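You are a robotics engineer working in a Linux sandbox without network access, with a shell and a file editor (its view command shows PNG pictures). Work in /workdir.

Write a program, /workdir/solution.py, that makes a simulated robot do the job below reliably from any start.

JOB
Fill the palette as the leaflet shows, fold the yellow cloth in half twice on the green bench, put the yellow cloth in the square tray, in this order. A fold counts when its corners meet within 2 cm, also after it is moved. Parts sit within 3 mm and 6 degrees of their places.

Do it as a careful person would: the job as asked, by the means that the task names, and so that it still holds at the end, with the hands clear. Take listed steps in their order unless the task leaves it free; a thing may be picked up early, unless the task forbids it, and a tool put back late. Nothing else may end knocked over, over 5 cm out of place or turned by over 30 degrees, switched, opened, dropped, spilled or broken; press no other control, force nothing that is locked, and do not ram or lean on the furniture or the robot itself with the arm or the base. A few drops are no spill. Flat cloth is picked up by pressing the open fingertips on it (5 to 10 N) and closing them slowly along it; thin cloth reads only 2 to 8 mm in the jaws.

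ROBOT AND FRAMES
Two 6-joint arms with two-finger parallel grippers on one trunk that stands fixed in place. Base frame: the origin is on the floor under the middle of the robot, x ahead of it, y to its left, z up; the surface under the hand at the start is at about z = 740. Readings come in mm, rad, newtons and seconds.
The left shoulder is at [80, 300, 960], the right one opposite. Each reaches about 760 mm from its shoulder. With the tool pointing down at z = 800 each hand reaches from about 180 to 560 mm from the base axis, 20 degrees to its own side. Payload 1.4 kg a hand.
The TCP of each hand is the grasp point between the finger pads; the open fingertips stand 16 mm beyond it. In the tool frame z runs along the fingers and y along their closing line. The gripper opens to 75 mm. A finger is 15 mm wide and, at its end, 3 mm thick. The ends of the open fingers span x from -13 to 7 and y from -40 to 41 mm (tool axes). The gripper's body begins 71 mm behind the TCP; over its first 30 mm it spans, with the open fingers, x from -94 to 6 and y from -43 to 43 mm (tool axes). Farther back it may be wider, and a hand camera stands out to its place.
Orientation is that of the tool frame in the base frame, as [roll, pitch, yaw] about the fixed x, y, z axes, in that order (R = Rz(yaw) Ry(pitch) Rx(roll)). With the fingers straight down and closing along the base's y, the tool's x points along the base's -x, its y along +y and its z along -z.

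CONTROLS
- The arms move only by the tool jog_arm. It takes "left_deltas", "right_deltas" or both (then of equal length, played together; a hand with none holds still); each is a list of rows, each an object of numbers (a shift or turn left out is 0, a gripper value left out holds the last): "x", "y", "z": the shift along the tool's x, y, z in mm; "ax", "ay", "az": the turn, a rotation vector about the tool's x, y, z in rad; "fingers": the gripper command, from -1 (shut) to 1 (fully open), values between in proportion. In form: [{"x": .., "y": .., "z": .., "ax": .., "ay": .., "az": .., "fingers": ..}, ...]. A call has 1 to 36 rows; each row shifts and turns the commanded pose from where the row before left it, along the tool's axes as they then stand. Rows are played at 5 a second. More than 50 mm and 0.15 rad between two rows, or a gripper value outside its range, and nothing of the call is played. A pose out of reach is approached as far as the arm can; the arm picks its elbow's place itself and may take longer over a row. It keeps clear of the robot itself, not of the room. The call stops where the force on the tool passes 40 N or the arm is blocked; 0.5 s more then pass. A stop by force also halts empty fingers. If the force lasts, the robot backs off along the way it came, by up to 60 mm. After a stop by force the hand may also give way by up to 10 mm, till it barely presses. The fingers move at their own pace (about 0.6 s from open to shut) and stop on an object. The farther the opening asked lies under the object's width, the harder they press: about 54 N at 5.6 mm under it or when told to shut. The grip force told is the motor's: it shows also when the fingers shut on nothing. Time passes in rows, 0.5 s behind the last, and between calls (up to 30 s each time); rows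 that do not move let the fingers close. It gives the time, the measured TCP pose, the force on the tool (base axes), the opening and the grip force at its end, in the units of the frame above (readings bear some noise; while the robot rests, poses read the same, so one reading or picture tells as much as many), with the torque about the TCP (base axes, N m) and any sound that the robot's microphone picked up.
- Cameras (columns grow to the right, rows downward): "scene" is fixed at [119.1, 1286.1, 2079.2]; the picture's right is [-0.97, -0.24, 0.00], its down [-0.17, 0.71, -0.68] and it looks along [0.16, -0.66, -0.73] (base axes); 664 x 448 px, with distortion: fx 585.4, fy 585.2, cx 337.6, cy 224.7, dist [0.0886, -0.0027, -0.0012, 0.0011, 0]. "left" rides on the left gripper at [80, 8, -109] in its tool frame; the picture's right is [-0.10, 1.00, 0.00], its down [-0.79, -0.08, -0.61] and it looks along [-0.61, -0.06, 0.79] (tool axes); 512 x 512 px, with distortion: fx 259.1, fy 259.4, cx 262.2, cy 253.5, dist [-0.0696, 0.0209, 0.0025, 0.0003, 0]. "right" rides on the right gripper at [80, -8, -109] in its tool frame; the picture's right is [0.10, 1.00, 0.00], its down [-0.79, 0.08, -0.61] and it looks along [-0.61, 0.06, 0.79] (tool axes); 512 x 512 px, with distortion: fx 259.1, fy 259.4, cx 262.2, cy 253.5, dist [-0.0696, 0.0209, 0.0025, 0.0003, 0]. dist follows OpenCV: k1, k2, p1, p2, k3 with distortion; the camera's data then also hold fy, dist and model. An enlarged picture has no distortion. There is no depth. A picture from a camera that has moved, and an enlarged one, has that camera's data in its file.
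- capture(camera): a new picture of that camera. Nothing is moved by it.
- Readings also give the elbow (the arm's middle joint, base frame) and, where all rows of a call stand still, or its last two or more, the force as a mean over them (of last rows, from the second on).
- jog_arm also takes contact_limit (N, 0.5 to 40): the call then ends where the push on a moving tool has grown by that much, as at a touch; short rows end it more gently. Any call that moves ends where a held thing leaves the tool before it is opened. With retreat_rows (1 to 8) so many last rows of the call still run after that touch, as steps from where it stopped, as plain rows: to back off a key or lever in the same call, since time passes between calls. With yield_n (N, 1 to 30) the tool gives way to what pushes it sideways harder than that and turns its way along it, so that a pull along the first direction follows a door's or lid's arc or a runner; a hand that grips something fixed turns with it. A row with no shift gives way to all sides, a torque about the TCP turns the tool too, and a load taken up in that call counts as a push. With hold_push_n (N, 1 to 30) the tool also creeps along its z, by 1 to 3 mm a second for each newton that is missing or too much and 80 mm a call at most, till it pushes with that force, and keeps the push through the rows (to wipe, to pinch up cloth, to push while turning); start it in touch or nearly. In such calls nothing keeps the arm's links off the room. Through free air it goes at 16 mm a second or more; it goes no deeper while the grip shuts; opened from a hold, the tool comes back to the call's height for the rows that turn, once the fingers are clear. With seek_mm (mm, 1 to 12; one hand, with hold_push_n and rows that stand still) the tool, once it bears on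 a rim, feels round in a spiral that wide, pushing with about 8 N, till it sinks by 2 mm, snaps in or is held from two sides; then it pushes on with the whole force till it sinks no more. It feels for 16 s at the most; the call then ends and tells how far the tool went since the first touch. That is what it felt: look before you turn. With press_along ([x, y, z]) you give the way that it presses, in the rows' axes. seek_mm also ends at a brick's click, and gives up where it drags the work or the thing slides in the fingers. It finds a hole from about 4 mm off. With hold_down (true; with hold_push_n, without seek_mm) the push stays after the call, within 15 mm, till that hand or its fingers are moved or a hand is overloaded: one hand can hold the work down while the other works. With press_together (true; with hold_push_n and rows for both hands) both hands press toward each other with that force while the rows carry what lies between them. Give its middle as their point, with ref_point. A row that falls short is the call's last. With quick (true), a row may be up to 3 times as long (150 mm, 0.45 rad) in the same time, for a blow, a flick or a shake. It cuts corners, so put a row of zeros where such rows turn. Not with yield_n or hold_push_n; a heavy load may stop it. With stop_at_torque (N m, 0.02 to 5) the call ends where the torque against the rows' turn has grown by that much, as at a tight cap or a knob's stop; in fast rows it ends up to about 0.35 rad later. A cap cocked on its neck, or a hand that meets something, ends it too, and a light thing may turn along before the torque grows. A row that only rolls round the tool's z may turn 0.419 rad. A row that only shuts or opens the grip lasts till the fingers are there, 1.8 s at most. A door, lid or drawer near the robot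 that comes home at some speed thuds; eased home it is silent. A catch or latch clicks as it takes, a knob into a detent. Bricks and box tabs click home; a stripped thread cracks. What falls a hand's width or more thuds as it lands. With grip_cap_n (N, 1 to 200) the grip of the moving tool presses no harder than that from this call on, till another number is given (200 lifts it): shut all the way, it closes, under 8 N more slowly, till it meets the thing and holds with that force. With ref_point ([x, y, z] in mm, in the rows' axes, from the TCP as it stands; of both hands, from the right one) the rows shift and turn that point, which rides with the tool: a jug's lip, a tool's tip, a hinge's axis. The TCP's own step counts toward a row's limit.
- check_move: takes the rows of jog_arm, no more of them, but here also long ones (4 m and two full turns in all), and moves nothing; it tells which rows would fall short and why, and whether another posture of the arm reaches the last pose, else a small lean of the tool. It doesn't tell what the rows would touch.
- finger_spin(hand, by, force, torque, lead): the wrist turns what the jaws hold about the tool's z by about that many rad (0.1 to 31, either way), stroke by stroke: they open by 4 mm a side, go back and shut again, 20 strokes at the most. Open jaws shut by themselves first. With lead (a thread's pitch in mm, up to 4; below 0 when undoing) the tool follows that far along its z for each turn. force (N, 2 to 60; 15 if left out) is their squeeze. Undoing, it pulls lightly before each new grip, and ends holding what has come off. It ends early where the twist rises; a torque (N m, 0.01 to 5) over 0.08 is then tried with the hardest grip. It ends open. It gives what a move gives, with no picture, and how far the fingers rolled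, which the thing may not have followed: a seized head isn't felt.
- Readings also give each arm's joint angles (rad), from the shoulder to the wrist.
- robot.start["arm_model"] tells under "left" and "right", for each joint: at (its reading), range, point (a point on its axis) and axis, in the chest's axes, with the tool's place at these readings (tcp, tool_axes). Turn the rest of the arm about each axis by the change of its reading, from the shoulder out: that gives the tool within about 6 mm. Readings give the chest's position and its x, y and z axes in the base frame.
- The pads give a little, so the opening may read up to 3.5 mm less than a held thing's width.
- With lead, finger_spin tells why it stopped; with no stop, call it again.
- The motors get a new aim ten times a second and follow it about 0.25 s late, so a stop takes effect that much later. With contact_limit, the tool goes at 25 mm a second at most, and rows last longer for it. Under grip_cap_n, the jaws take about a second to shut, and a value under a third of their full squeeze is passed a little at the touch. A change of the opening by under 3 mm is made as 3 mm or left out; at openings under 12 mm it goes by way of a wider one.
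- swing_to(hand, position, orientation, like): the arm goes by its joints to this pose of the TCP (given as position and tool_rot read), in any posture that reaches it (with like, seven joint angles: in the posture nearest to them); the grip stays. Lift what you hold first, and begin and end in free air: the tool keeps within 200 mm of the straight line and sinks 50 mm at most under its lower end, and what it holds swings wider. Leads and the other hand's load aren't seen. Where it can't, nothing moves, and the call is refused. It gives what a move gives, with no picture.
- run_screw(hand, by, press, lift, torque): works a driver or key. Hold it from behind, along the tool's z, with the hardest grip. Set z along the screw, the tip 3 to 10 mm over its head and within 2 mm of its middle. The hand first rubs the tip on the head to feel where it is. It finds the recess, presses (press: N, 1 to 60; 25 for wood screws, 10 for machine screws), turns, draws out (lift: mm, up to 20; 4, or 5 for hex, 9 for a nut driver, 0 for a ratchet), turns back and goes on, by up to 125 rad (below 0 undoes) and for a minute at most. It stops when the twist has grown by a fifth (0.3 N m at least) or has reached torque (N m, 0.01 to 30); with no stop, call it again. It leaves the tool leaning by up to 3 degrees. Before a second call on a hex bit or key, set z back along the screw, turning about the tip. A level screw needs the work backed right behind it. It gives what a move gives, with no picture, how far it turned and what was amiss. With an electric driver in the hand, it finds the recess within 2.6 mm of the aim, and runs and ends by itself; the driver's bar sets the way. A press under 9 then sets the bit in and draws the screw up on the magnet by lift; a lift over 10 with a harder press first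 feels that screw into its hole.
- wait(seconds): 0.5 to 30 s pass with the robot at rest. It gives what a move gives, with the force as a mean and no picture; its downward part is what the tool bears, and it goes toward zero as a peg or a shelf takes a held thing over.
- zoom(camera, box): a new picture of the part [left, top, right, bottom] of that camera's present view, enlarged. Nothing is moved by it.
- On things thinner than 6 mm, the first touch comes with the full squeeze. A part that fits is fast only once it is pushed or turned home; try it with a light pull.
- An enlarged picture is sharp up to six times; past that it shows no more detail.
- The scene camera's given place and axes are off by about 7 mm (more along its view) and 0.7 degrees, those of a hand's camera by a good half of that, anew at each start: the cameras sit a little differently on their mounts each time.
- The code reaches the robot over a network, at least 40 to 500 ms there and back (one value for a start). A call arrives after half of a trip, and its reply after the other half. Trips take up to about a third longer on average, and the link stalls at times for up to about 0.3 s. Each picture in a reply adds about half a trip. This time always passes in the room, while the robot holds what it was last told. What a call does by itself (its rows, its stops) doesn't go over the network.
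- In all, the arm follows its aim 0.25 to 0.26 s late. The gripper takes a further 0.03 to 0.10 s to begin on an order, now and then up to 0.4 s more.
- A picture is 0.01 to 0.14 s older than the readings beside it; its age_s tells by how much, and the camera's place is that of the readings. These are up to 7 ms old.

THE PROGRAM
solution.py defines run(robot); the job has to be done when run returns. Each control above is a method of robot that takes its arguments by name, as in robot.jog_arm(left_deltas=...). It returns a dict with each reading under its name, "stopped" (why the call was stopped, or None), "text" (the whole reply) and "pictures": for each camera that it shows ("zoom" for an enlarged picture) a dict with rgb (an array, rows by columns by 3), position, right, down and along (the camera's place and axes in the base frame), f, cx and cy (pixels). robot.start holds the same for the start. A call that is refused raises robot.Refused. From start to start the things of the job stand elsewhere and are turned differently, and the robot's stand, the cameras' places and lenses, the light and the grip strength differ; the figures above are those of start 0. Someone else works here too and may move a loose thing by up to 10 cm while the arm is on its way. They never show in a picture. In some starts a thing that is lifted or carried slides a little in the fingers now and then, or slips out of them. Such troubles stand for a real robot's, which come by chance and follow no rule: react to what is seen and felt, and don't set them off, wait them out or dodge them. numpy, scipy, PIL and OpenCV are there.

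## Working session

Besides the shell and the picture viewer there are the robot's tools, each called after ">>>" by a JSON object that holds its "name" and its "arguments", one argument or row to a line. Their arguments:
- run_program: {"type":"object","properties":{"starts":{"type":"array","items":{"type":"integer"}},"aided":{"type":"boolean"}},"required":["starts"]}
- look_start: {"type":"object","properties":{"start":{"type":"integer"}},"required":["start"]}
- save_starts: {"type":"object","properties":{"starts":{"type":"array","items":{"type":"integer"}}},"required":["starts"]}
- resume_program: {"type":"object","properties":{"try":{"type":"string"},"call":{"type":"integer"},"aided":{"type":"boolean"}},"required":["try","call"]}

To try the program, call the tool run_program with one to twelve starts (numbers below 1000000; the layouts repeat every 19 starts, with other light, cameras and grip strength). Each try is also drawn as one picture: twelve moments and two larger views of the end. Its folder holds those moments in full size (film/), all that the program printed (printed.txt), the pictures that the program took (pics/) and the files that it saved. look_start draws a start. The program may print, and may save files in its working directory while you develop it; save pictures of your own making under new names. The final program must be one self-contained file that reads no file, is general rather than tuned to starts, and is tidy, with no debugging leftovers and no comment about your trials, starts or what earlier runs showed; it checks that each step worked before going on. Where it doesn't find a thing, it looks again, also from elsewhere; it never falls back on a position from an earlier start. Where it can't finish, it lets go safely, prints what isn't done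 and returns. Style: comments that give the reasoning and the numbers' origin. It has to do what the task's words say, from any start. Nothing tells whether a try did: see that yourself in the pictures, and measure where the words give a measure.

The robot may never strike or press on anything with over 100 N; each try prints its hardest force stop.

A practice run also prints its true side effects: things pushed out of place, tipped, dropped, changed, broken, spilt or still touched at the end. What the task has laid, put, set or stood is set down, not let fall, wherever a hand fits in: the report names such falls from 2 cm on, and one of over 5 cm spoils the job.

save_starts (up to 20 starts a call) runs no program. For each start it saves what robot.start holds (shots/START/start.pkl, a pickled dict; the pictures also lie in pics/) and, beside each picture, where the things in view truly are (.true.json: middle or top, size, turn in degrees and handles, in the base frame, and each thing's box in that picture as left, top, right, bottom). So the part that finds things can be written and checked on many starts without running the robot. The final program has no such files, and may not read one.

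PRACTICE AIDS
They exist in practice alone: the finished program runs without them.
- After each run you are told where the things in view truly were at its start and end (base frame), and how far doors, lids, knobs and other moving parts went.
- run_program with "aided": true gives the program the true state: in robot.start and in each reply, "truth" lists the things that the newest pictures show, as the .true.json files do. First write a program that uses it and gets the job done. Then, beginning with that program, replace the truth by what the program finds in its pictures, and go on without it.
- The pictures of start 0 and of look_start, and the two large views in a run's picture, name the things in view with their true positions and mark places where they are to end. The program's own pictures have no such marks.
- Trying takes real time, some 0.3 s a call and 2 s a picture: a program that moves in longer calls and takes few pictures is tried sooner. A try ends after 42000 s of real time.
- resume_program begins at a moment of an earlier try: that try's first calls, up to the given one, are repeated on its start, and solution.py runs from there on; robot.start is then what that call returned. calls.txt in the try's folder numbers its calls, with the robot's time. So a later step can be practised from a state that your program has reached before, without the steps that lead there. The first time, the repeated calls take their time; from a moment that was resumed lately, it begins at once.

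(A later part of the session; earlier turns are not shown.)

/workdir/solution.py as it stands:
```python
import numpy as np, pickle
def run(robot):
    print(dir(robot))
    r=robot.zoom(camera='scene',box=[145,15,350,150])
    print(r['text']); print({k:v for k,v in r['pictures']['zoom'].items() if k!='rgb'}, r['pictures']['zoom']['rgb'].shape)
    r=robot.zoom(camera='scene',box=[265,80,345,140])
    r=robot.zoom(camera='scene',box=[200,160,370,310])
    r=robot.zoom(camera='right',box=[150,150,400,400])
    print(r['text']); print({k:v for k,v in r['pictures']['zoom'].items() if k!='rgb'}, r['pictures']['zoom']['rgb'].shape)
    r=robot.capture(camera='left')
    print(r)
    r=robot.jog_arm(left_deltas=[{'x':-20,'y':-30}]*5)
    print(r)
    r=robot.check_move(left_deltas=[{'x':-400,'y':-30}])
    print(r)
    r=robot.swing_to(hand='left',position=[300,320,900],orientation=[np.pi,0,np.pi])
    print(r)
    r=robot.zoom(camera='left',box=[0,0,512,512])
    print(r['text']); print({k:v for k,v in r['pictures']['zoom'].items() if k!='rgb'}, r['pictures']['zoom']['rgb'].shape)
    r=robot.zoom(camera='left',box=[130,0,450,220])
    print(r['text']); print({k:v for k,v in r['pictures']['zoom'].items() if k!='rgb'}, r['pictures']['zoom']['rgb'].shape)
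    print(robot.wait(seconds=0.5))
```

```bash
cd /workdir; ls -R runs/003_start6; cat runs/003_start6/calls.txt; cut -c1-1500 runs/003_start6/printed.txt | grep -v "^ *\[" | head -120 | cut -c1-900
```

```text
runs/003_start6:
calls.txt
film
film.png
pics
printed.txt
solution.py

runs/003_start6/film:
00_0s.png
01_0s.png
02_0s.png
03_5s.png
04_5s.png
05_5s.png
06_5s.png
07_5s.png
08_5s.png
09_7s.png
10_7s.png
11_7s.png

runs/003_start6/pics:
000_left.json
000_left.png
000_right.json
000_right.png
000_scene.json
000_scene.png
001_zoom.json
001_zoom.png
002_zoom.json
002_zoom.png
003_zoom.json
003_zoom.png
004_zoom.json
004_zoom.png
005_left.json
005_left.png
009_zoom.json
009_zoom.png
011_zoom.json
011_zoom.png
1 0.2 s zoom
2 0.5 s zoom
3 0.8 s zoom
4 1.2 s zoom
5 1.5 s capture
6 3.4 s jog_arm
7 3.6 s check_move
8 4.8 s swing_to
9 5.0 s zoom
10 5.4 s zoom
11 6.7 s wait
3.27 times; it has an f, cx and cy of its own
{'position': array([ -72.7,  301. , 2096.7]), 'right': array([-0.1632, -0.9866,  0.    ]), 'down': array([-0.9235,  0.1528, -0.3519]), 'along': array([ 0.3472, -0.0574, -0.936 ]), 'f': 1914.1, 'cx': 623.5, 'cy': 682.8, 'age_s': 0.031} (447, 664, 3)
1.98 times; it has an f, cx and cy of its own
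{'position': array([ 189.5,   32.5, 1067.5]), 'right': array([-0.1001,  0.995 ,  0.0043]), 'down': array([0.7894, 0.0768, 0.6091]), 'along': array([ 0.6057,  0.0644, -0.793 ]), 'f': 514.2, 'cx': 229.3, 'cy': 212.2, 'age_s': 0.039} (512, 512, 3)
{'stopped': None, 'text': 'taken', 'taken': '', 'truth': [{'name': 'china palette', 'centre': [308.0, 319.0, 748.0], 'size': [200.0, 120.0, 16.0], 'yaw': -83.0, 'tilt': 0, 'foot_top_z': [740.0, 756.0]}, {'name': 'yellow paint pan', 'centre': [583.0, 380.0, 749.0], 'size': [26.0, 38.0, 18.0], 'yaw': 164.0, 'tilt': 0, 'foot_top_z': [740.0, 758.0]}, {'name': 'orange paint pan', 'centre': [419.0, 216.0, 749.0], 'size': [26.0, 38.0, 18.0], 'yaw': -5.0, 'tilt': 0, 'foot_top_z': [740.0, 758.0]}, {'name': 'red paint pan', 'centre': [509.0, 373.0, 758.0], 'size': [26.0, 38.0, 18.0], 'yaw': 118.0, 'tilt': 0, 'foot_top_z': [749.0, 767.0]}, {'name': 'purple paint pan', 'centre': [517.0, 426.0, 758.0], 'size': [26.0, 38.0, 18.0], 'yaw': -71.0, 'tilt': 0, 'foot_top_z': [749.0, 767.0]}, {'name': 'blue paint pan', 'centre': [560.0, 216.0, 749.0], 'size': [26.0, 38.0, 18.0], 'yaw': -49.0, 'tilt': 0, 'foo
        ...,

        ...,

        ...,

       ...,

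        ...,

        ...,

        ...,
{'stopped': None, 'text': "time: 3.4\nleft_position: [295.4, 473.8, 957.2]\nleft_tool_rot: [3.138, -0.005, 3.14]\nleft_ft_force: [1.1, 0.0, -0.7]\nleft_ft_torque: [-0.02, -0.03, -0.05]\nleft_gripper_width: 75.0\nleft_grip_force: 0.1\nleft_joint angles: [-0.553, 0.223, 0.0, 1.669, 1.251, 1.576, -0.555]\nleft_elbow: [127.0, 341.0, 1216.9]\nright_position: [269.8, 39.8, 957.8]\nright_tool_rot: [3.138, -0.005, -3.142]\nright_ft_force: [0.5, 0.6, 0.2]\nright_ft_torque: [-0.02, 0.0, 0.01]\nright_gripper_width: 75.0\nright_grip_force: 0.0\nright_joint angles: [0.927, 0.618, 0.0, 1.103, 1.421, 1.566, 0.927]\nright_elbow: [164.1, -162.1, 1174.8]\nleft joints allow a turn about the tool's z of: [1.396, -2.793]\nchest position: [0.0, -0.1, 960.0]\nchest axes: [[1.0, 0.0, 0.0], [0.0, 1.0, 0.0], [0.0, 0.0, 1.0]]", 'time': 3.4, 'left_position': [295.4, 473.8, 957.2], 'left_tool_rot': [3.138, -0.005, 3
{'stopped': None, 'text': 'left hand would fall short: row 1 (row 1: joint 4 at its end (1 is at the shoulder); short by 252.0 mm and 0.0 rad; no clear posture reaches the last pose from here)', 'left hand would fall short': 'row 1 (row 1: joint 4 at its end (1 is at the shoulder); short by 252.0 mm and 0.0 rad; no clear posture reaches the last pose from here)', 'truth': [{'name': 'china palette', 'centre': [308.0, 319.0, 748.0], 'size': [200.0, 120.0, 16.0], 'yaw': -83.0, 'tilt': 0, 'foot_top_z': [740.0, 756.0]}, {'name': 'yellow paint pan', 'centre': [583.0, 380.0, 749.0], 'size': [26.0, 38.0, 18.0], 'yaw': 164.0, 'tilt': 0, 'foot_top_z': [740.0, 758.0]}, {'name': 'orange paint pan', 'centre': [419.0, 216.0, 749.0], 'size': [26.0, 38.0, 18.0], 'yaw': -5.0, 'tilt': 0, 'foot_top_z': [740.0, 758.0]}, {'name': 'red paint pan', 'centre': [509.0, 373.0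, 758.0], 'size': [26.0, 38.0, 18.0], '
{'stopped': None, 'text': 'time: 4.8\nleft_position: [301.5, 319.8, 899.8]\nleft_tool_rot: [-3.136, 0.002, -3.141]\nleft_ft_force: [1.1, 0.1, 0.4]\nleft_ft_torque: [-0.02, 0.0, -0.02]\nleft_gripper_width: 75.0\nleft_grip_force: 0.0\nleft_joint angles: [-0.072, 0.105, 0.0, 2.039, 0.997, 1.566, -0.072]\nleft_elbow: [107.0, 303.1, 1223.1]\nright_position: [269.7, 39.9, 957.9]\nright_tool_rot: [3.138, -0.005, -3.14]\nright_ft_force: [0.5, 0.0, 0.1]\nright_ft_torque: [-0.01, 0.02, -0.01]\nright_gripper_width: 75.0\nright_grip_force: 0.0\nright_joint angles: [0.927, 0.618, 0.0, 1.103, 1.421, 1.566, 0.927]\nright_elbow: [164.1, -162.1, 1174.8]\nchest position: [0.0, -0.1, 960.0]\nchest axes: [[1.0, 0.0, 0.0], [0.0, 1.0, 0.0], [0.0, 0.0, 1.0]]', 'time': 4.8, 'left_position': [301.5, 319.8, 899.8], 'left_tool_rot': [-3.136, 0.002, -3.141], 'left_ft_force': [1.1, 0.1, 0.4], 'left_ft_torque': [-0.0
0.94 times; it has an f, cx and cy of its own
{'position': array([ 220.4,  328.8, 1008. ]), 'right': array([ 0.0959,  0.9954, -0.0048]), 'down': array([ 0.7862, -0.0729,  0.6136]), 'along': array([ 0.6105, -0.0626, -0.7896]), 'f': 244.2, 'cx': 262.1, 'cy': 256.1, 'age_s': 0.034} (512, 512, 3)
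1.50 times; it has an f, cx and cy of its own
{'position': array([ 220.3,  328.8, 1008. ]), 'right': array([ 0.096 ,  0.9954, -0.0048]), 'down': array([ 0.7864, -0.0729,  0.6135]), 'along': array([ 0.6103, -0.0627, -0.7897]), 'f': 388.6, 'cx': 211.5, 'cy': 420.5, 'age_s': 0.03} (512, 512, 3)
{'stopped': None, 'text': 'time: 6.7\nleft_position: [301.2, 319.9, 899.7]\nleft_tool_rot: [-3.136, 0.0, -3.141]\nleft_ft_force: [0.6, 0.0, 0.3]\nleft_mean force: [0.78, 0.23, 0.29]\nleft_ft_torque: [-0.01, 0.01, -0.03]\nleft_gripper_width: 75.0\nleft_grip_force: 0.1\nleft_joint angles: [-0.072, 0.105, 0.0, 2.039, 0.998, 1.566, -0.072]\nleft_elbow: [107.0, 303.1, 1223.1]\nright_position: [269.6, 39.9, 957.8]\nright_tool_rot: [3.138, -0.005, -3.14]\nright_ft_force: [0.9, 0.9, -0.6]\nright_mean force: [0.19, 0.3, -0.11]\nright_ft_torque: [-0.02, -0.01, 0.0]\nright_gripper_width: 75.0\nright_grip_force: 0.1\nright_joint angles: [0.927, 0.618, 0.0, 1.103, 1.421, 1.566, 0.927]\nright_elbow: [164.1, -162.1, 1174.8]\nchest position: [0.0, -0.1, 960.0]\nchest axes: [[1.0, 0.0, 0.0], [0.0, 1.0, 0.0], [0.0, 0.0, 1.0]]', 'time': 6.7, 'left_position': [301.2, 319.9, 899.7], 'left_tool_rot': [-3.136,
```

```bash
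cd /workdir; python3 -c "
import cv2,numpy as np
p='runs/003_start6/pics/'
R=lambda n:cv2.imread(p+n)
a=[cv2.resize(R(n),(768,512)) for n in ('001_zoom.png','002_zoom.png')]
b=[R(n) for n in ('004_zoom.png','009_zoom.png','011_zoom.png')]
cv2.imwrite('v/a.png',np.vstack([np.hstack(a),np.hstack(b)]))
"
```

```text
(no output)
```

View /workdir/v/a.png

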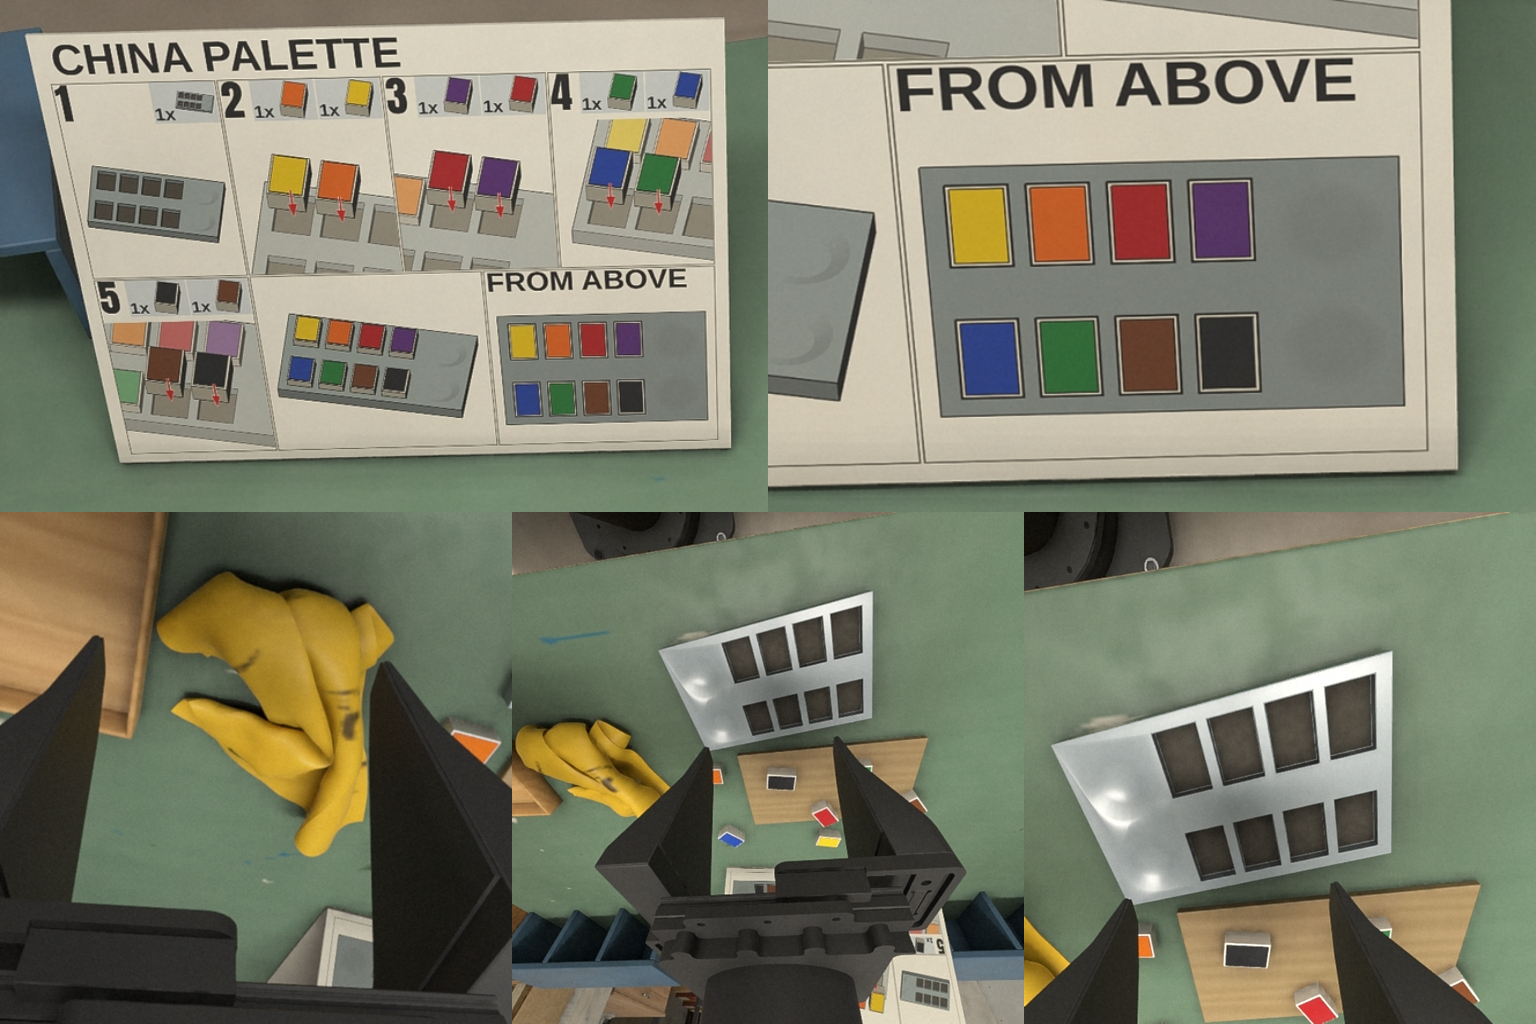

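```bash
cd /workdir
python3 -c "
import pickle,numpy as np
from scipy.spatial.transform import Rotation as Ro
np.set_printoptions(precision=2,suppress=True,linewidth=150)
for i in (0,1,4,8,12):
  d=pickle.load(open(f'shots/{i}/start.pkl','rb'))
  for h in ('left','right'):
    m=d['arm_model'][h]
    P=np.array(m['point']);A=np.array(m['axis']);q=np.array(m['at']);tcp=np.array(m['tcp']);R=np.array(m['tool_axes']).T
    # bring to zero config
    for j in range(6,-1,-1):
        if j==2: continue
        Rj=Ro.from_rotvec(-q[j]*A[j]/np.linalg.norm(A[j])).as_matrix()
        P[j+1:]=(P[j+1:]-P[j])@Rj.T+P[j];A[j+1:]=A[j+1:]@Rj.T;tcp=Rj@(tcp-P[j])+P[j];R=Rj@R
    print(i,h,P.ravel(),tcp)
    if i==0: print(A,R)
"

```

```text
0 left [ 60.   300.   -40.9   80.   300.01  -0.    80.   300.01  -0.    80.   300.   264.02  19.98 300.   509.03 -19.5  300.01 583.03  20.02 264.72 583.04] [ 63.99 133.71 583.05]
[[ 0.  0. -1.]
 [-0.  1.  0.]
 [ 0.  0.  0.]
 [-0.  1.  0.]
 [-0.  1. -0.]
 [-1. -0. -0.]
 [-0.  1.  0.]] [[ 1.  0.  0.]
 [ 0. -0. -1.]
 [-0.  1. -0.]]
0 right [  60.   -300.    -40.9    80.03 -300.      0.     80.03 -300.      0.     79.96 -300.01  264.01   19.92 -299.95  509.    -19.64 -299.99  582.99
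   19.87 -264.7   583.02] [  63.95 -133.68  582.98]
[[ 0.  0.  1.]
 [ 0.  1.  0.]
 [ 0.  0.  0.]
 [ 0.  1. -0.]
 [ 0.  1. -0.]
 [ 1. -0.  0.]
 [ 0.  1. -0.]] [[ 1.  0.  0.]
 [-0. -0.  1.]
 [ 0. -1. -0.]]
1 left [ 60.   300.   -40.9   80.04 299.98   0.    80.04 299.98   0.    79.99 299.99 263.93  19.93 299.92 508.93 -19.55 300.01 582.98  19.99 264.75 582.99] [ 63.92 133.71 583.08]
1 right [  60.   -300.    -40.9    80.04 -300.     -0.     80.04 -300.     -0.     80.05 -299.95  263.98   20.01 -300.    508.95  -19.45 -300.05  583.02
   20.02 -264.81  583.02] [  64.1  -133.74  582.97]
4 left [ 60.   300.   -40.9   79.97 299.97  -0.    79.97 299.97  -0.    79.96 299.97 264.01  19.99 300.02 509.07 -19.49 300.01 583.05  20.01 264.7  583.02] [ 63.99 133.75 583.06]
4 right [  60.   -300.    -40.9    80.04 -299.95    0.     80.04 -299.95    0.     80.   -300.02  263.95   20.02 -300.    508.99  -19.47 -300.03  582.95
   20.04 -264.69  582.87] [  63.95 -133.76  582.88]
8 left [ 60.   300.   -40.9   80.04 299.99   0.    80.04 299.99   0.    79.97 300.01 264.    20.05 299.93 509.01 -19.52 300.   582.92  20.04 264.61 582.92] [ 64.05 133.65 582.91]
8 right [  60.   -300.    -40.9    79.94 -299.97    0.     79.94 -299.97    0.     79.96 -299.98  264.02   19.9  -299.97  508.97  -19.7  -299.99  582.99
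   19.87 -264.71  582.96] [  63.86 -133.68  582.97]
12 left [ 60.   300.   -40.9   80.02 299.99  -0.    80.02 299.99  -0.    79.99 300.03 263.95  19.93 300.04 508.94 -19.59 300.02 582.95  19.94 264.73 582.93] [ 63.87 133.7  582.92]
12 right [  60.   -300.    -40.9    80.01 -300.01    0.     80.01 -300.01    0.     80.01 -299.94  263.97   19.95 -299.96  508.91  -19.54 -299.98  582.99
   19.88 -264.76  582.99] [  63.9  -133.69  583.02]
```

```bash
mkdir -p /workdir/exp && cd /workdir; cat > exp/base.py <<'E'
import numpy as np, pickle, cv2, time
from scipy.spatial.transform import Rotation as Ro
np.set_printoptions(precision=1,suppress=True,linewidth=170)
def rx(a): c,s=np.cos(a),np.sin(a); return np.array([[1,0,0],[0,c,-s],[0,s,c]])
def ry(a): c,s=np.cos(a),np.sin(a); return np.array([[c,0,s],[0,1,0],[-s,0,c]])
def rz(a): c,s=np.cos(a),np.sin(a); return np.array([[c,-s,0],[s,c,0],[0,0,1]])
def rv(v): return Ro.from_rotvec(v).as_matrix()
def lg(R): return Ro.from_matrix(R).as_rotvec()
SG={'left':-1,'right':1}
def canon(h,j):
    s=SG[h]; return np.array([s*j[0],j[1],j[3],j[4],s*(j[5]-np.pi/2),s*j[6]])
def fk(h,q):
    a,q2,q3,q4,b,c=q
    w=np.array([20,0,0])+ry(q2)@[0,0,264]+ry(q2+q3)@[-60,0,245]+ry(q2+q3+q4)@[0,0,74]
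    R=rz(a)@ry(q2+q3+q4)@rx(b)@rz(c)
    return np.array([60,-300*SG[h],960])+rz(a)@w+R@[44,0,166.3],R
LO=np.array([-2.5,-1.53,0.3,-1.53,-1.53,-2.05]);HI=np.array([2.5,2.05,3.05,1.53,1.53,2.05])
def ik(h,p,R):
    w=np.asarray(p,float)-R@[44,0,166.3]-[60,-300*SG[h],960]
    a=np.arctan2(w[1],w[0]); M=rz(-a)@R
    b=-np.arcsin(np.clip(M[1,2],-1,1)); th=np.arctan2(M[0,2],M[2,2])%(2*np.pi); c=np.arctan2(M[1,0],M[1,1])
    r=np.hypot(w[0],w[1])-20-74*np.sin(th); z=w[2]-74*np.cos(th)
    L1,L2=264,np.hypot(60,245); cs=(r*r+z*z-L1*L1-L2*L2)/(2*L1*L2)
    if abs(cs)>1: return None
    e=np.arccos(cs); q2=np.arctan2(r,z)-np.arctan2(L2*np.sin(e),L1+L2*cs); q3=e+np.arctan2(60,245)
    q=np.array([a,q2,q3,th-q2-q3,b,c])
    return q if np.all(q>LO) and np.all(q<HI) else None
def down(yaw=0,tilt=0,toward=None):
    "fingers down, turned by yaw, leaning by tilt toward heading"
    t=yaw if toward is None else toward
    return rz(t)@ry(-tilt)@rz(yaw-t)@ry(np.pi)
class Bot:
    def __init__(s,robot):
        s.r=robot; s.last=robot.start; s.cmd={h:s.pose(h) for h in SG}; s.log=[]
    def pose(s,h): return np.array(s.last[h+'_position']),Ro.from_euler('xyz',s.last[h+'_tool_rot']).as_matrix()
    def rows(s,h,path,n=None,step=45,turn=0.14):
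        p,R=s.cmd[h]; out=[]
        for k,(p1,R1,*g) in enumerate(path):
            p1=np.array(p1,float); v=lg(R.T@R1)
            m=n[k] if n else max(1,int(np.ceil(max(np.linalg.norm(p1-p)/step,np.linalg.norm(v)/turn))))
            d=(p1-p)/m
            for i in range(m):
                t=R.T@d; row=dict(x=t[0],y=t[1],z=t[2],ax=v[0]/m,ay=v[1]/m,az=v[2]/m)
                if g and g[0] is not None: row['fingers']=g[0]
                out.append({a:float(b) for a,b in row.items()}); R=R@rv(v/m)
            p=p1
        return out,(p,R)
    def move(s,h,*path,step=45,turn=0.14,**kw):
        rows,end=s.rows(h,path,step=step,turn=turn)
        for i in range(0,len(rows),36):
            s.last=s.r.jog_arm(**{h+'_deltas':rows[i:i+36]},**kw)
            if s.last['stopped']: break
        s.cmd[h]=end
        if s.last['stopped']: print('STOP',s.last['stopped']); s.cmd[h]=s.pose(h)
        return s.last
    def move2(s,pl,pr,step=45,turn=0.14,**kw):
        n=[]; c=dict(s.cmd)
        for a,b in zip(pl,pr):
            m=1
            for h,w in (('left',a),('right',b)):
                m=max(m,np.linalg.norm(np.array(w[0])-c[h][0])/step,np.linalg.norm(lg(c[h][1].T@w[1]))/turn); c[h]=(np.array(w[0],float),w[1])
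            n.append(int(np.ceil(m)))
        L,el=s.rows('left',pl,n);Rr,er=s.rows('right',pr,n)
        for i in range(0,len(L),36):
            s.last=s.r.jog_arm(left_deltas=L[i:i+36],right_deltas=Rr[i:i+36],**kw)
            if s.last['stopped']: break
        s.cmd={'left':el,'right':er}
        if s.last['stopped']: print('STOP',s.last['stopped']); s.cmd={h:s.pose(h) for h in SG}
        return s.last
    def err(s,h):
        p,R=s.pose(h); return p-s.cmd[h][0],np.degrees(lg(R@s.cmd[h][1].T))
    def snap(s,cam,tag='',box=None):
        r=s.r.capture(camera=cam) if box is None else s.r.zoom(camera=cam,box=box)
        pic=r['pictures'][cam if box is None else 'zoom']
        s.log.append(dict(cam=cam,tag=tag,pic=pic,read={k:v for k,v in s.last.items() if k not in('pictures','text','truth')},truth=r.get('truth')))
        return pic,r.get('truth')
    def save(s): pickle.dump(s.log,open('log.pkl','wb'))
def thing(truth,name):
    for t in truth or []:
        if t['name']==name and 'centre' in t: return t
E
cat > exp/e1.py <<'E'
def run(robot):
    b=Bot(robot); rng=np.random.default_rng(1)
    pal=np.array(thing(robot.start['truth'],'china palette')['centre'])
    b.move('right',([250,-350,1000],down(0)))
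    for h,N in (('left',26),):
        k=0
        while k<N:
            p=pal+[rng.uniform(-20,200),rng.uniform(-170,170),rng.uniform(90,230)]
            R=down(rng.uniform(-1.6,1.6),rng.uniform(0,0.5),rng.uniform(-3.2,3.2))
            q=ik(h,p,R)
            if q is None or np.any(q<LO+.1) or np.any(q>HI-.1): continue
            c=p+R@[80,8,-109]
            if c[0]<190 or p[0]<230 or p[0]>480: continue
            d=R.T@(pal-c); x,y,z=d@[-.1,1,0],d@[-.79,-.08,-.61],d@[-.61,-.06,.79]
            if not(z>0 and abs(x/z)<.5 and -.7<y/z<-.3): continue
            b.move(h,(p,R)); k+=1
            print(k,b.last['time'],*b.err(h),np.array(b.last[h+'_ft_force']),fk(h,canon(h,b.last[h+'_joint angles']))[0]-b.pose(h)[0])
            b.snap(h)
    b.save()
E
cat exp/base.py exp/e1.py > solution.py
```

```text
(no output)
```

>>> {"name": "run_program", "arguments": {
  "starts": [0,9],
  "aided": true
}}

```text
start 0: the program ran to its end; ended at 66 s after 53 calls; force stops 0; side effects: none; picture: runs/004_start0/film.png
truly, at the start (base frame, mm): china palette middle [254.0, 324.0, 748.0], turned -87.0 degrees; yellow paint pan middle [501.0, 333.0, 749.0], turned 176.0 degrees; orange paint pan middle [309.0, 170.0, 749.0], turned 100.0 degrees; red paint pan middle [450.0, 298.0, 758.0], turned 0.0 degrees; purple paint pan middle [443.0, 368.0, 758.0], turned 105.0 degrees; blue paint pan middle [463.0, 200.0, 755.0], turned -171.0 degrees; green paint pan middle [395.0, 299.0, 758.0], turned 86.0 degrees; brown paint pan middle [467.0, 443.0, 758.0], turned 19.0 degrees; black paint pan middle [366.0, 158.0, 749.0], turned -22.0 degrees; yellow cloth middle [393.0, 13.0, 759.0], its own corners [[321.0, 6.0, 741.0], [405.0, -57.0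, 741.0], [456.0, -59.0, 741.0], [457.0, 156.0, 741.0]], 27% lying open; green bench top [550.0, 250.0, 740.0], turned -90.0 degrees; square tray top [305.0, -291.0, 745.0], turned -82.0 degrees; pan board middle [415.0, 330.0, 744.0], turned -90.0 degrees; square tray middle [305.0, -291.0, 755.0], turned -82.0 degrees
truly, at the end (base frame, mm): china palette middle [254.0, 324.0, 748.0], turned -87.0 degrees; yellow paint pan middle [501.0, 333.0, 749.0], turned 176.0 degrees; orange paint pan middle [309.0, 170.0, 749.0], turned 100.0 degrees; red paint pan middle [450.0, 298.0, 758.0], turned 0.0 degrees; purple paint pan middle [443.0, 368.0, 758.0], turned 105.0 degrees; blue paint pan middle [463.0, 200.0, 755.0], turned -171.0 degrees; green paint pan middle [395.0, 299.0, 758.0], turned 86.0 degrees; brown paint pan middle [467.0, 443.0, 758.0], turned 19.0 degrees; black paint pan middle [366.0, 158.0, 749.0], turned -22.0 degrees; yellow cloth middle [393.0, 13.0, 759.0], its own corners [[321.0, 6.0, 741.0], [405.0, -57.0, 741.0], [456.0, -59.0, 741.0], [457.0, 156.0, 741.0]], 27% lying open; green bench top [550.0, 250.0, 740.0], turned -90.0 degrees; square tray top [305.0, -291.0, 745.0], turned -82.0 degrees; pan board middle [415.0, 330.0, 744.0], turned -90.0 degrees; square tray middle [305.0, -291.0, 755.0], turned -82.0 degrees
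1 3.6 [-1.4  0.8  0.8] [ 0.2 -0.2 -0. ] [ 0.8  0.4 -0.1] [-0.2 -0.5 -0.1]
2 5.3 [-1.1  1.6 -1. ] [ 0.1 -0.1 -0.1] [-0.1  1.2 -2. ] [ 0.2 -0.2 -0.1]
3 9.2 [-0.3  0.2  0.6] [-0.2 -0.  -0.3] [0.8 1.  0.3] [-0.1 -0.  -0.1]
4 13.2 [-0.3  0.3  0.7] [-0.1  0.1  0.4] [-2.8 -0.6 -0.3] [ 0.2  0.1 -0.1]
5 15.9 [-0.4  1.3 -0.3] [ 0.1  0.2 -0.3] [ 1.5  0.1 -0.2] [0.3 0.2 0.4]
6 18.2 [-0.2  1.5  0.4] [-0.1  0.   0.1] [0.9 0.2 0.5] [-0.3 -0.4 -0.2]
7 19.7 [-0.1 -0.3 -0.2] [-0.3  0.  -0. ] [1.8 0.6 0.1] [ 0.2 -0.  -0.3]
8 21.6 [-1.3  0.  -1.5] [-0.2 -0.1  0.4] [-0.7 -0.1 -0.8] [-0.  -0.   0.2]
9 23.1 [-1.1  1.5 -0.1] [ 0.2  0.2 -0.1] [-0.8  0.7 -0.2] [-0.4  0.3 -0.4]
10 24.9 [ 1.  -0.   1.6] [ 0.2 -0.1 -0.1] [-1.2 -0.5  0.8] [0.  0.2 0.3]
11 27.4 [-0.1  1.  -0.3] [ 0.2  0.3 -0.2] [ 0.5 -0.6  0.8] [ 0.2 -0.3  0.2]
12 32.1 [0.1 0.4 0. ] [-0.   0.3  0.2] [ 0.8 -0.7 -0.1] [ 0.5 -0.1  0.2]
13 35.0 [-1.3  1.1  0.8] [ 0.2  0.1 -0.4] [-3.3 -1.2  0.2] [ 0.  -0.  -0.1]
14 36.1 [-0.1  1.   0.2] [ 0.1  0.3 -0.1] [ 2.3  1.6 -0.8] [ 0.1  0.1 -0.2]
15 37.6 [0.3 0.9 0.7] [ 0.3  0.2 -0.3] [-1.7 -1.7 -0.8] [-0.6 -0.   0. ]
16 39.7 [-2.2  0.5 -1.1] [-0.4  0.3 -0. ] [-2.8  0.2 -0.1] [ 0.2 -0.2 -0.1]
17 41.2 [ 1.5  1.2 -3. ] [-0.   0.1  0.2] [ 2.  -0.9  0.5] [ 0.2 -0.1  0. ]
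18 42.5 [-1.9  1.8 -3. ] [ 0.3  0.6 -0.3] [ 0.3 -0.1 -0.7] [ 0.1 -0.   0. ]
19 44.8 [-0.1  1.3  1.2] [-0.3 -0.2  0.2] [ 0.1 -0.2  1.5] [-0.  -0.  -0.1]
20 48.8 [-0.1  0.2 -1.2] [-0.1  0.1 -0.4] [-0.8 -0.3  0.1] [0.2 0.2 0.4]
21 50.9 [-1.6  0.5  0.5] [ 0.3  0.1 -0.5] [-1.5 -1.5  0.5] [-0.1 -0.4 -0.4]
22 53.0 [-0.4  0.1 -0.4] [0.1 0.1 0.2] [-0.3  0.1  0.4] [ 0.4 -0.1 -0.1]
23 55.1 [-1.4  0.9  0.4] [ 0.4  0.2 -0.3] [-2.5 -1.8 -0.1] [ 0.2 -0.2 -0.1]
24 59.6 [-1.5 -0.6  0.1] [-0.1 -0.1  0.1] [-1.9  0.  -0.4] [-0.   0.5  0.5]
25 63.6 [-0.5  1.1 -1.3] [ 0.3  0.3 -0.4] [1.4 0.5 0.2] [-0.2  0.1  0.3]
26 65.5 [-0.4  1.3 -1.1] [-0.1  0.   0.2] [1.9 0.8 0.3] [0.4 0.  0.2]

start 9: the program ran to its end; ended at 61 s after 53 calls; force stops 0; side effects: none; picture: runs/004_start9/film.png
truly, at the start (base frame, mm): china palette middle [354.0, 339.0, 748.0], turned -90.0 degrees; yellow paint pan middle [645.0, 393.0, 749.0], turned -19.0 degrees; orange paint pan middle [433.0, 200.0, 749.0], turned -57.0 degrees; red paint pan middle [541.0, 381.0, 758.0], turned -19.0 degrees; purple paint pan middle [480.0, 474.0, 758.0], turned -90.0 degrees; blue paint pan middle [550.0, 285.0, 758.0], turned -90.0 degrees; green paint pan middle [502.0, 204.0, 749.0], turned -137.0 degrees; brown paint pan middle [569.0, 480.0, 758.0], turned -53.0 degrees; black paint pan middle [480.0, 348.0, 758.0], turned -90.0 degrees; yellow cloth middle [432.0, 95.0, 759.0], its own corners [[364.0, 108.0, 741.0], [425.0, 18.0, 741.0], [474.0, 13.0, 741.0], [548.0, 186.0, 743.0]], 24% lying open; green bench top [650.0, 300.0, 740.0], turned -90.0 degrees; square tray top [395.0, -236.0, 745.0], turned -99.0 degrees; pan board middle [515.0, 380.0, 744.0], turned -90.0 degrees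; square tray middle [395.0, -236.0, 755.0], turned -99.0 degrees
truly, at the end (base frame, mm): china palette middle [354.0, 339.0, 748.0], turned -90.0 degrees; yellow paint pan middle [645.0, 393.0, 749.0], turned -19.0 degrees; orange paint pan middle [433.0, 200.0, 749.0], turned -57.0 degrees; red paint pan middle [541.0, 381.0, 758.0], turned -19.0 degrees; purple paint pan middle [480.0, 474.0, 758.0], turned -90.0 degrees; blue paint pan middle [550.0, 285.0, 758.0], turned -90.0 degrees; green paint pan middle [502.0, 204.0, 749.0], turned -137.0 degrees; brown paint pan middle [569.0, 480.0, 758.0], turned -53.0 degrees; black paint pan middle [480.0, 348.0, 758.0], turned -90.0 degrees; yellow cloth middle [432.0, 95.0, 759.0], its own corners [[364.0, 108.0, 741.0], [425.0, 18.0, 741.0], [474.0, 13.0, 741.0], [548.0, 186.0, 743.0]], 24% lying open; green bench top [650.0, 300.0, 740.0], turned -90.0 degrees; pan board middle [515.0, 380.0, 744.0], turned -90.0 degrees; square tray middle [395.0, -236.0, 755.0], turned -99.0 degrees; palette leaflet middle [849.0, 354.0, 873.0], turned -90.0 degrees
1 3.7 [ 1.3 -2.9 -0.1] [ 0.1  0.1 -0.2] [ 0.2 -1.   1.2] [-0.3 -0.1 -0.5]
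2 6.9 [ 0.9  0.2 -0.8] [ 0.1 -0.2  0.1] [-0.8 -0.4 -0.6] [ 0.  -0.  -0.3]
3 9.0 [ 0.2 -0.7  0.4] [ 0.2  0.1 -0.1] [-0.8 -0.8 -0.8] [-0.2 -0.2 -0.3]
4 11.7 [-0.7 -1.9 -0.4] [ 0.2 -0.1 -0. ] [-2.8 -1.5 -1.1] [-0.2  0.1 -0.1]
5 14.3 [1.7 2.8 3.8] [ 0.  -0.5  0.3] [-0.1 -0.6 -0.5] [-0.4 -0.1 -0.4]
6 16.8 [-1.3 -0.7  0.8] [-0.1  0.2  0.5] [-3.9  0.1 -0.2] [0.2 0.1 0.3]
7 18.4 [ 0.4  0.7 -0.4] [0.1 0.1 0.2] [2.  0.1 0.4] [0.1 0.2 0.2]
8 20.5 [-0.4  0.9  0.6] [-0.2 -0.1  0.5] [-1.6 -0.3 -0.3] [-0.1 -0.3 -0. ]
9 22.8 [ 0.7  0.3 -0.6] [-0.2  0.2 -0.2] [3.2 0.  0.5] [ 0.2 -0.1  0.4]
10 24.2 [ 1.5 -1.7  1.2] [-0.2 -0.1 -0.2] [-0.6 -0.2 -0.1] [ 0.5 -0.1  0.5]
11 26.1 [-0.7  1.6  0.3] [ 0.3 -0.1  0.3] [-2.6 -0.1 -0.5] [ 0.3 -0.2  0.4]
12 28.0 [0.8 0.5 2.2] [ 0.1 -0.3 -0.4] [0.  0.5 0.2] [-0.2  0.2 -0. ]
13 30.6 [0.9 1.5 0.1] [-0.   0.1 -0.3] [-1.7 -0.1  0.2] [-0.3 -0.1  0.2]
14 35.5 [-0.9 -0.7 -2.8] [0.1 0.5 0.2] [ 0.2  0.2 -0.8] [-0.1  0.1 -0.2]
15 37.7 [-1.5 -0.6 -2.1] [ 0.1  0.3 -0.5] [-0.4  0.  -0.6] [0.6 0.1 0. ]
16 39.9 [ 0.4 -0.5  0.4] [ 0.1 -0.  -0.2] [-3.2 -1.4 -0.5] [0.2 0.3 0.5]
17 41.8 [ 2.6 -0.3 -2.4] [-0.1 -0.1  0.1] [ 0.3 -0.4 -0.9] [-0.3  0.4 -0.3]
18 43.2 [-1.6 -0.2  0.8] [-0.3  0.  -0.3] [-0.9 -0.7  0.4] [0.2 0.  0.3]
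19 44.7 [-0.1 -0.9 -0.8] [0.2 0.1 0.1] [ 0.3  0.8 -0.8] [0.4 0.1 0.1]
20 46.6 [-0.7 -2.   1.6] [-0.2  0.1 -0.2] [0.  0.  0.8] [0.5 0.  0. ]
21 50.0 [-1.4  0.4  0.4] [-0.2 -0.3  0.4] [-2.5  0.7 -0.3] [ 0.3 -0.  -0.2]
22 51.8 [-32.4 -80.8 -19.3] [  -0.7   -0.2 -124.6] [-1.3  0.2  0.5] [-0.2 -0.2 -0.1]
23 54.0 [-35.8  68.2 -20.5] [  -1.1    0.1 -124.1] [ 0.6  0.5 -0.5] [-0.1  0.2 -0.3]
24 56.3 [110.9  29.4 -19.4] [  -0.8   -0.4 -123.9] [-4.3 -0.5 -0.3] [ 0.2 -0.1  0.1]
25 58.2 [-38.7  32.9 -26.4] [  -0.3   -0.9 -122.7] [ 1.7 -0.5  1.3] [-0.2 -0.   0.4]
26 60.3 [ 38.3  -9.7 -25.1] [   0.1   -0.5 -123. ] [ 0.2 -0.5  0.9] [-0.1  0.2  0.1]
```

```bash
cd /workdir; ls runs/004_start0 runs/004_start9; python3 -c "
import cv2,numpy as np,pickle
L=pickle.load(open('runs/004_start0/log.pkl','rb'))
ims=[l['pic']['rgb'][:,:,::-1] for l in L[:6]]
cv2.imwrite('v/a.png',np.vstack([np.hstack(ims[:3]),np.hstack(ims[3:])]))
"
```

```text
runs/004_start0:
calls.txt
film
film.png
log.pkl
pics
printed.txt
solution.py

runs/004_start9:
calls.txt
film
film.png
log.pkl
pics
printed.txt
solution.py
```

View /workdir/v/a.png

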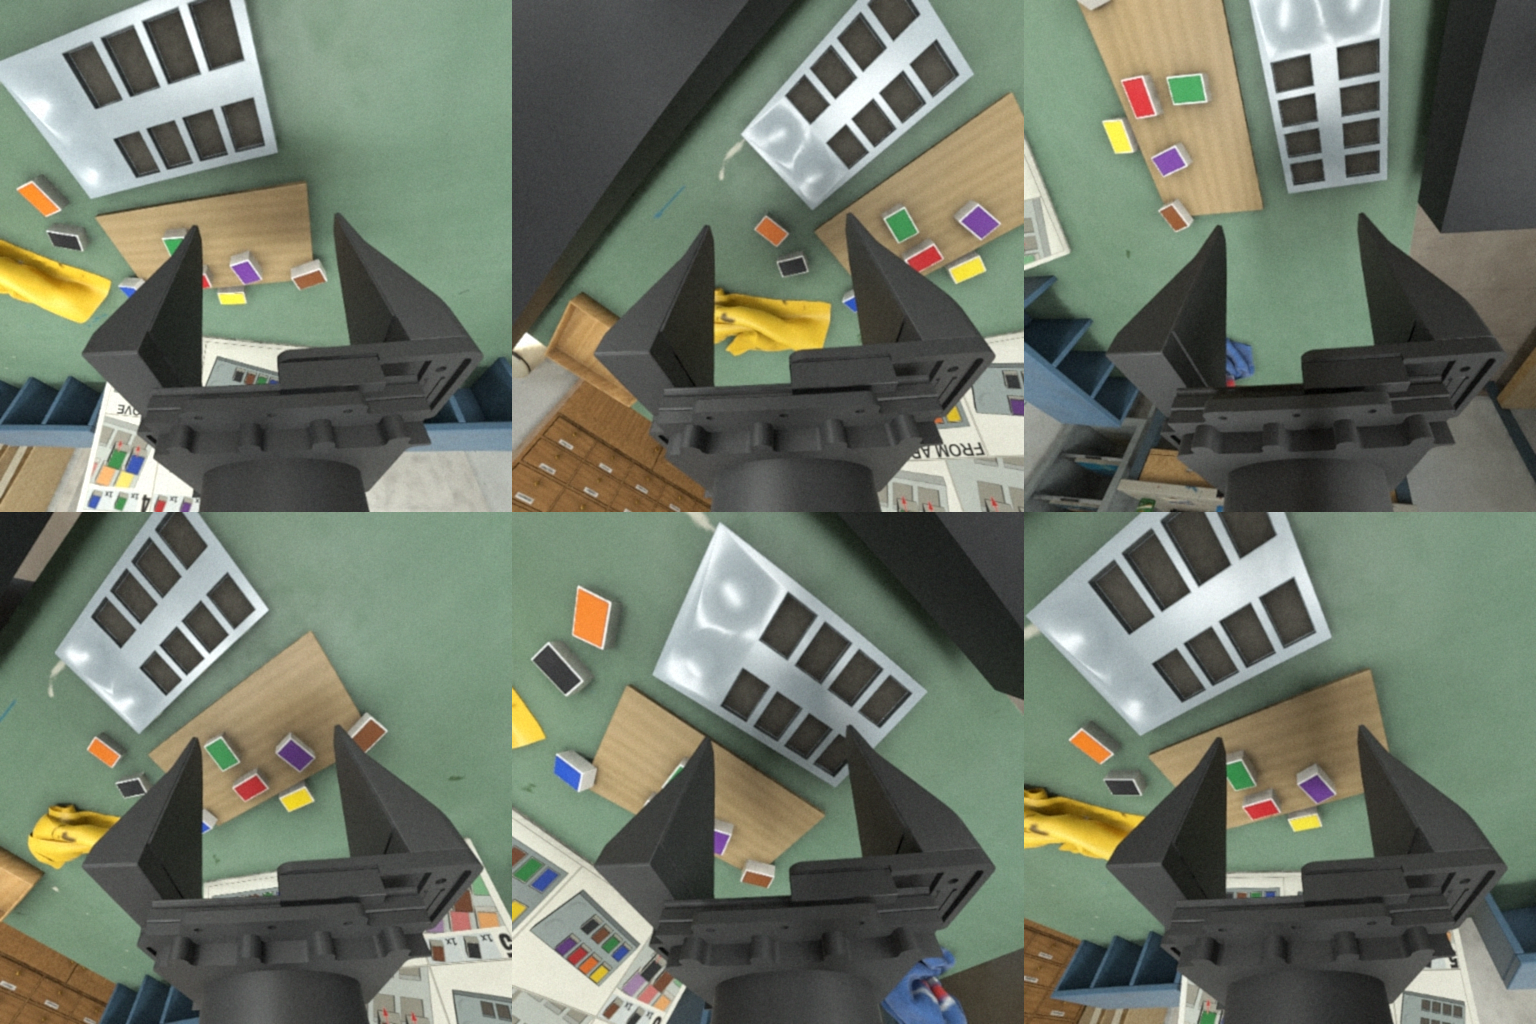

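```bash
cd /workdir; cat > exp/pal_geo.py <<'E'
import cv2,numpy as np,json
im=cv2.imread('runs/003_start6/pics/011_zoom.png')
big=cv2.resize(im,None,fx=3,fy=3,interpolation=cv2.INTER_CUBIC)[380:1220,50:1150]
cv2.imwrite('v/a.png',big)
E
python3 exp/pal_geo.py
```

```text
(no output)
```

View /workdir/v/a.png

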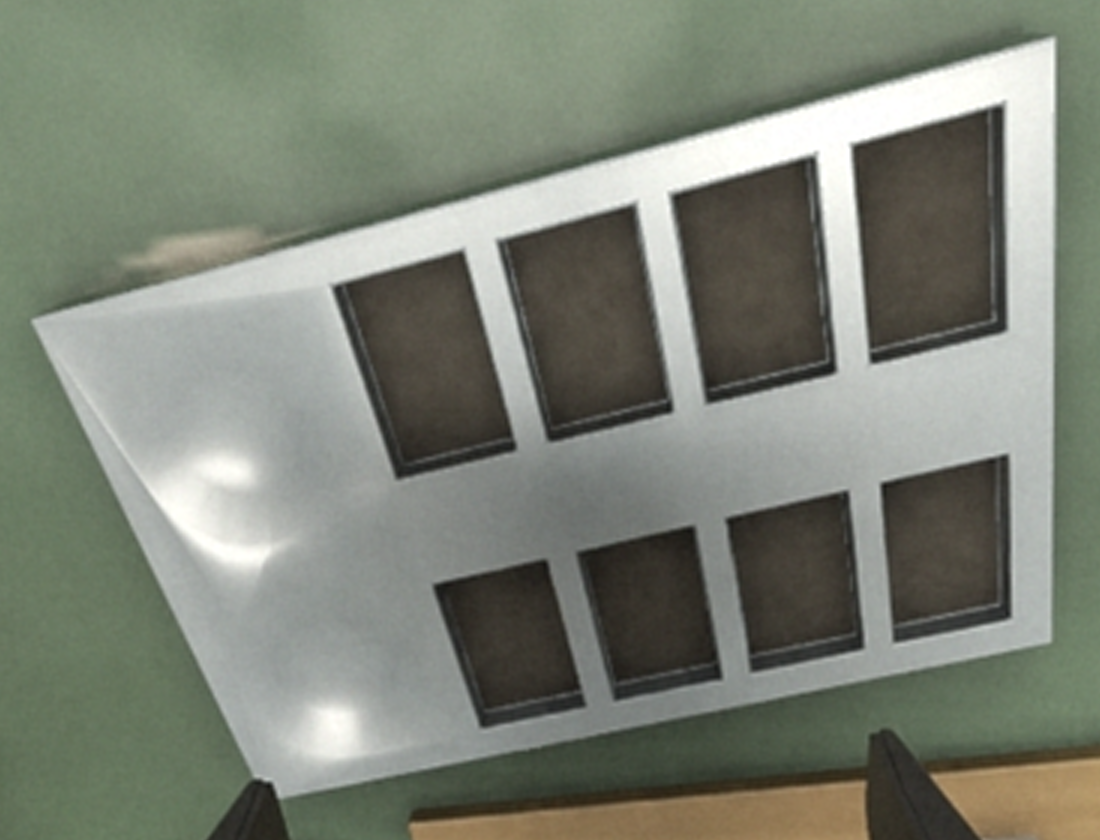

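```bash
cd /workdir; cat > exp/pal_geo.py <<'E'
import cv2,numpy as np,json
np.set_printoptions(precision=2,suppress=True)
im=cv2.imread('runs/003_start6/pics/011_zoom.png').astype(np.float32)
J=json.load(open('runs/003_start6/pics/011_zoom.json'))
big=np.array([[33,319],[1055,36],[1052,641],[276,799]],float)
px=(big+[50,380]+.5)/3-.5
loc=np.array([[100,-60],[-100,-60],[-100,60],[100,60]],float)
S=8
H=cv2.getPerspectiveTransform(px.astype('f4'),((loc+[110,70])*S).astype('f4'))
w=cv2.warpPerspective(im,H,(220*S,140*S),flags=cv2.INTER_CUBIC)
g=w.mean(2)
def edges(p):
    d=np.abs(np.gradient(p)); from scipy.signal import find_peaks
    k,_=find_peaks(d,height=3,distance=12); return k/S
for y in (-30,30): print(edges(g[(y+60)*S:(y+80)*S].mean(0))-110)
for x in (-78,-45,-12,20): print(edges(g[:,(x+105)*S:(x+115)*S].mean(1))-70)
K=np.array([[J['f'],0,J['cx']],[0,J['f'],J['cy']],[0,0,1]])
ok,r,t=cv2.solvePnP(np.c_[loc,np.zeros(4)],px,K,None); R=cv2.Rodrigues(r)[0]
C=-R.T@t.ravel(); print(C)
Hi=cv2.getPerspectiveTransform(px.astype('f4'),loc.astype('f4'))
for u in ([900,624],[900,639],[715,390],[715,400]):
    print(cv2.perspectiveTransform(((np.array([[u]])+[50,380]+.5)/3-.5),Hi))
E
python3 exp/pal_geo.py
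```

```text
[-100.12  -90.75  -87.88  -63.25  -56.5   -54.5   -28.88  -22.38    3.5
    5.38   12.12   37.75   39.62  101.12]
[-99.88 -90.62 -88.62 -63.   -56.12 -28.75 -21.62   6.12  13.    40.5
 102.5 ]
[-60.12 -52.12 -14.88 -12.75  12.25  48.    51.88  60.25]
[-60.12 -52.12 -15.   -12.75  12.25  46.75  51.75  60.25]
[-61.75 -60.12 -52.   -15.   -12.75  12.12  46.75  51.62  60.25]
[-60.12 -52.   -15.   -12.75  12.12  46.62  51.75  60.25]
[-25.69 -89.91 254.28]
[[[-64.82  47.17]]]
[[[-64.52  51.11]]]
[[[-31.26 -15.12]]]
[[[-30.91 -13.15]]]
```

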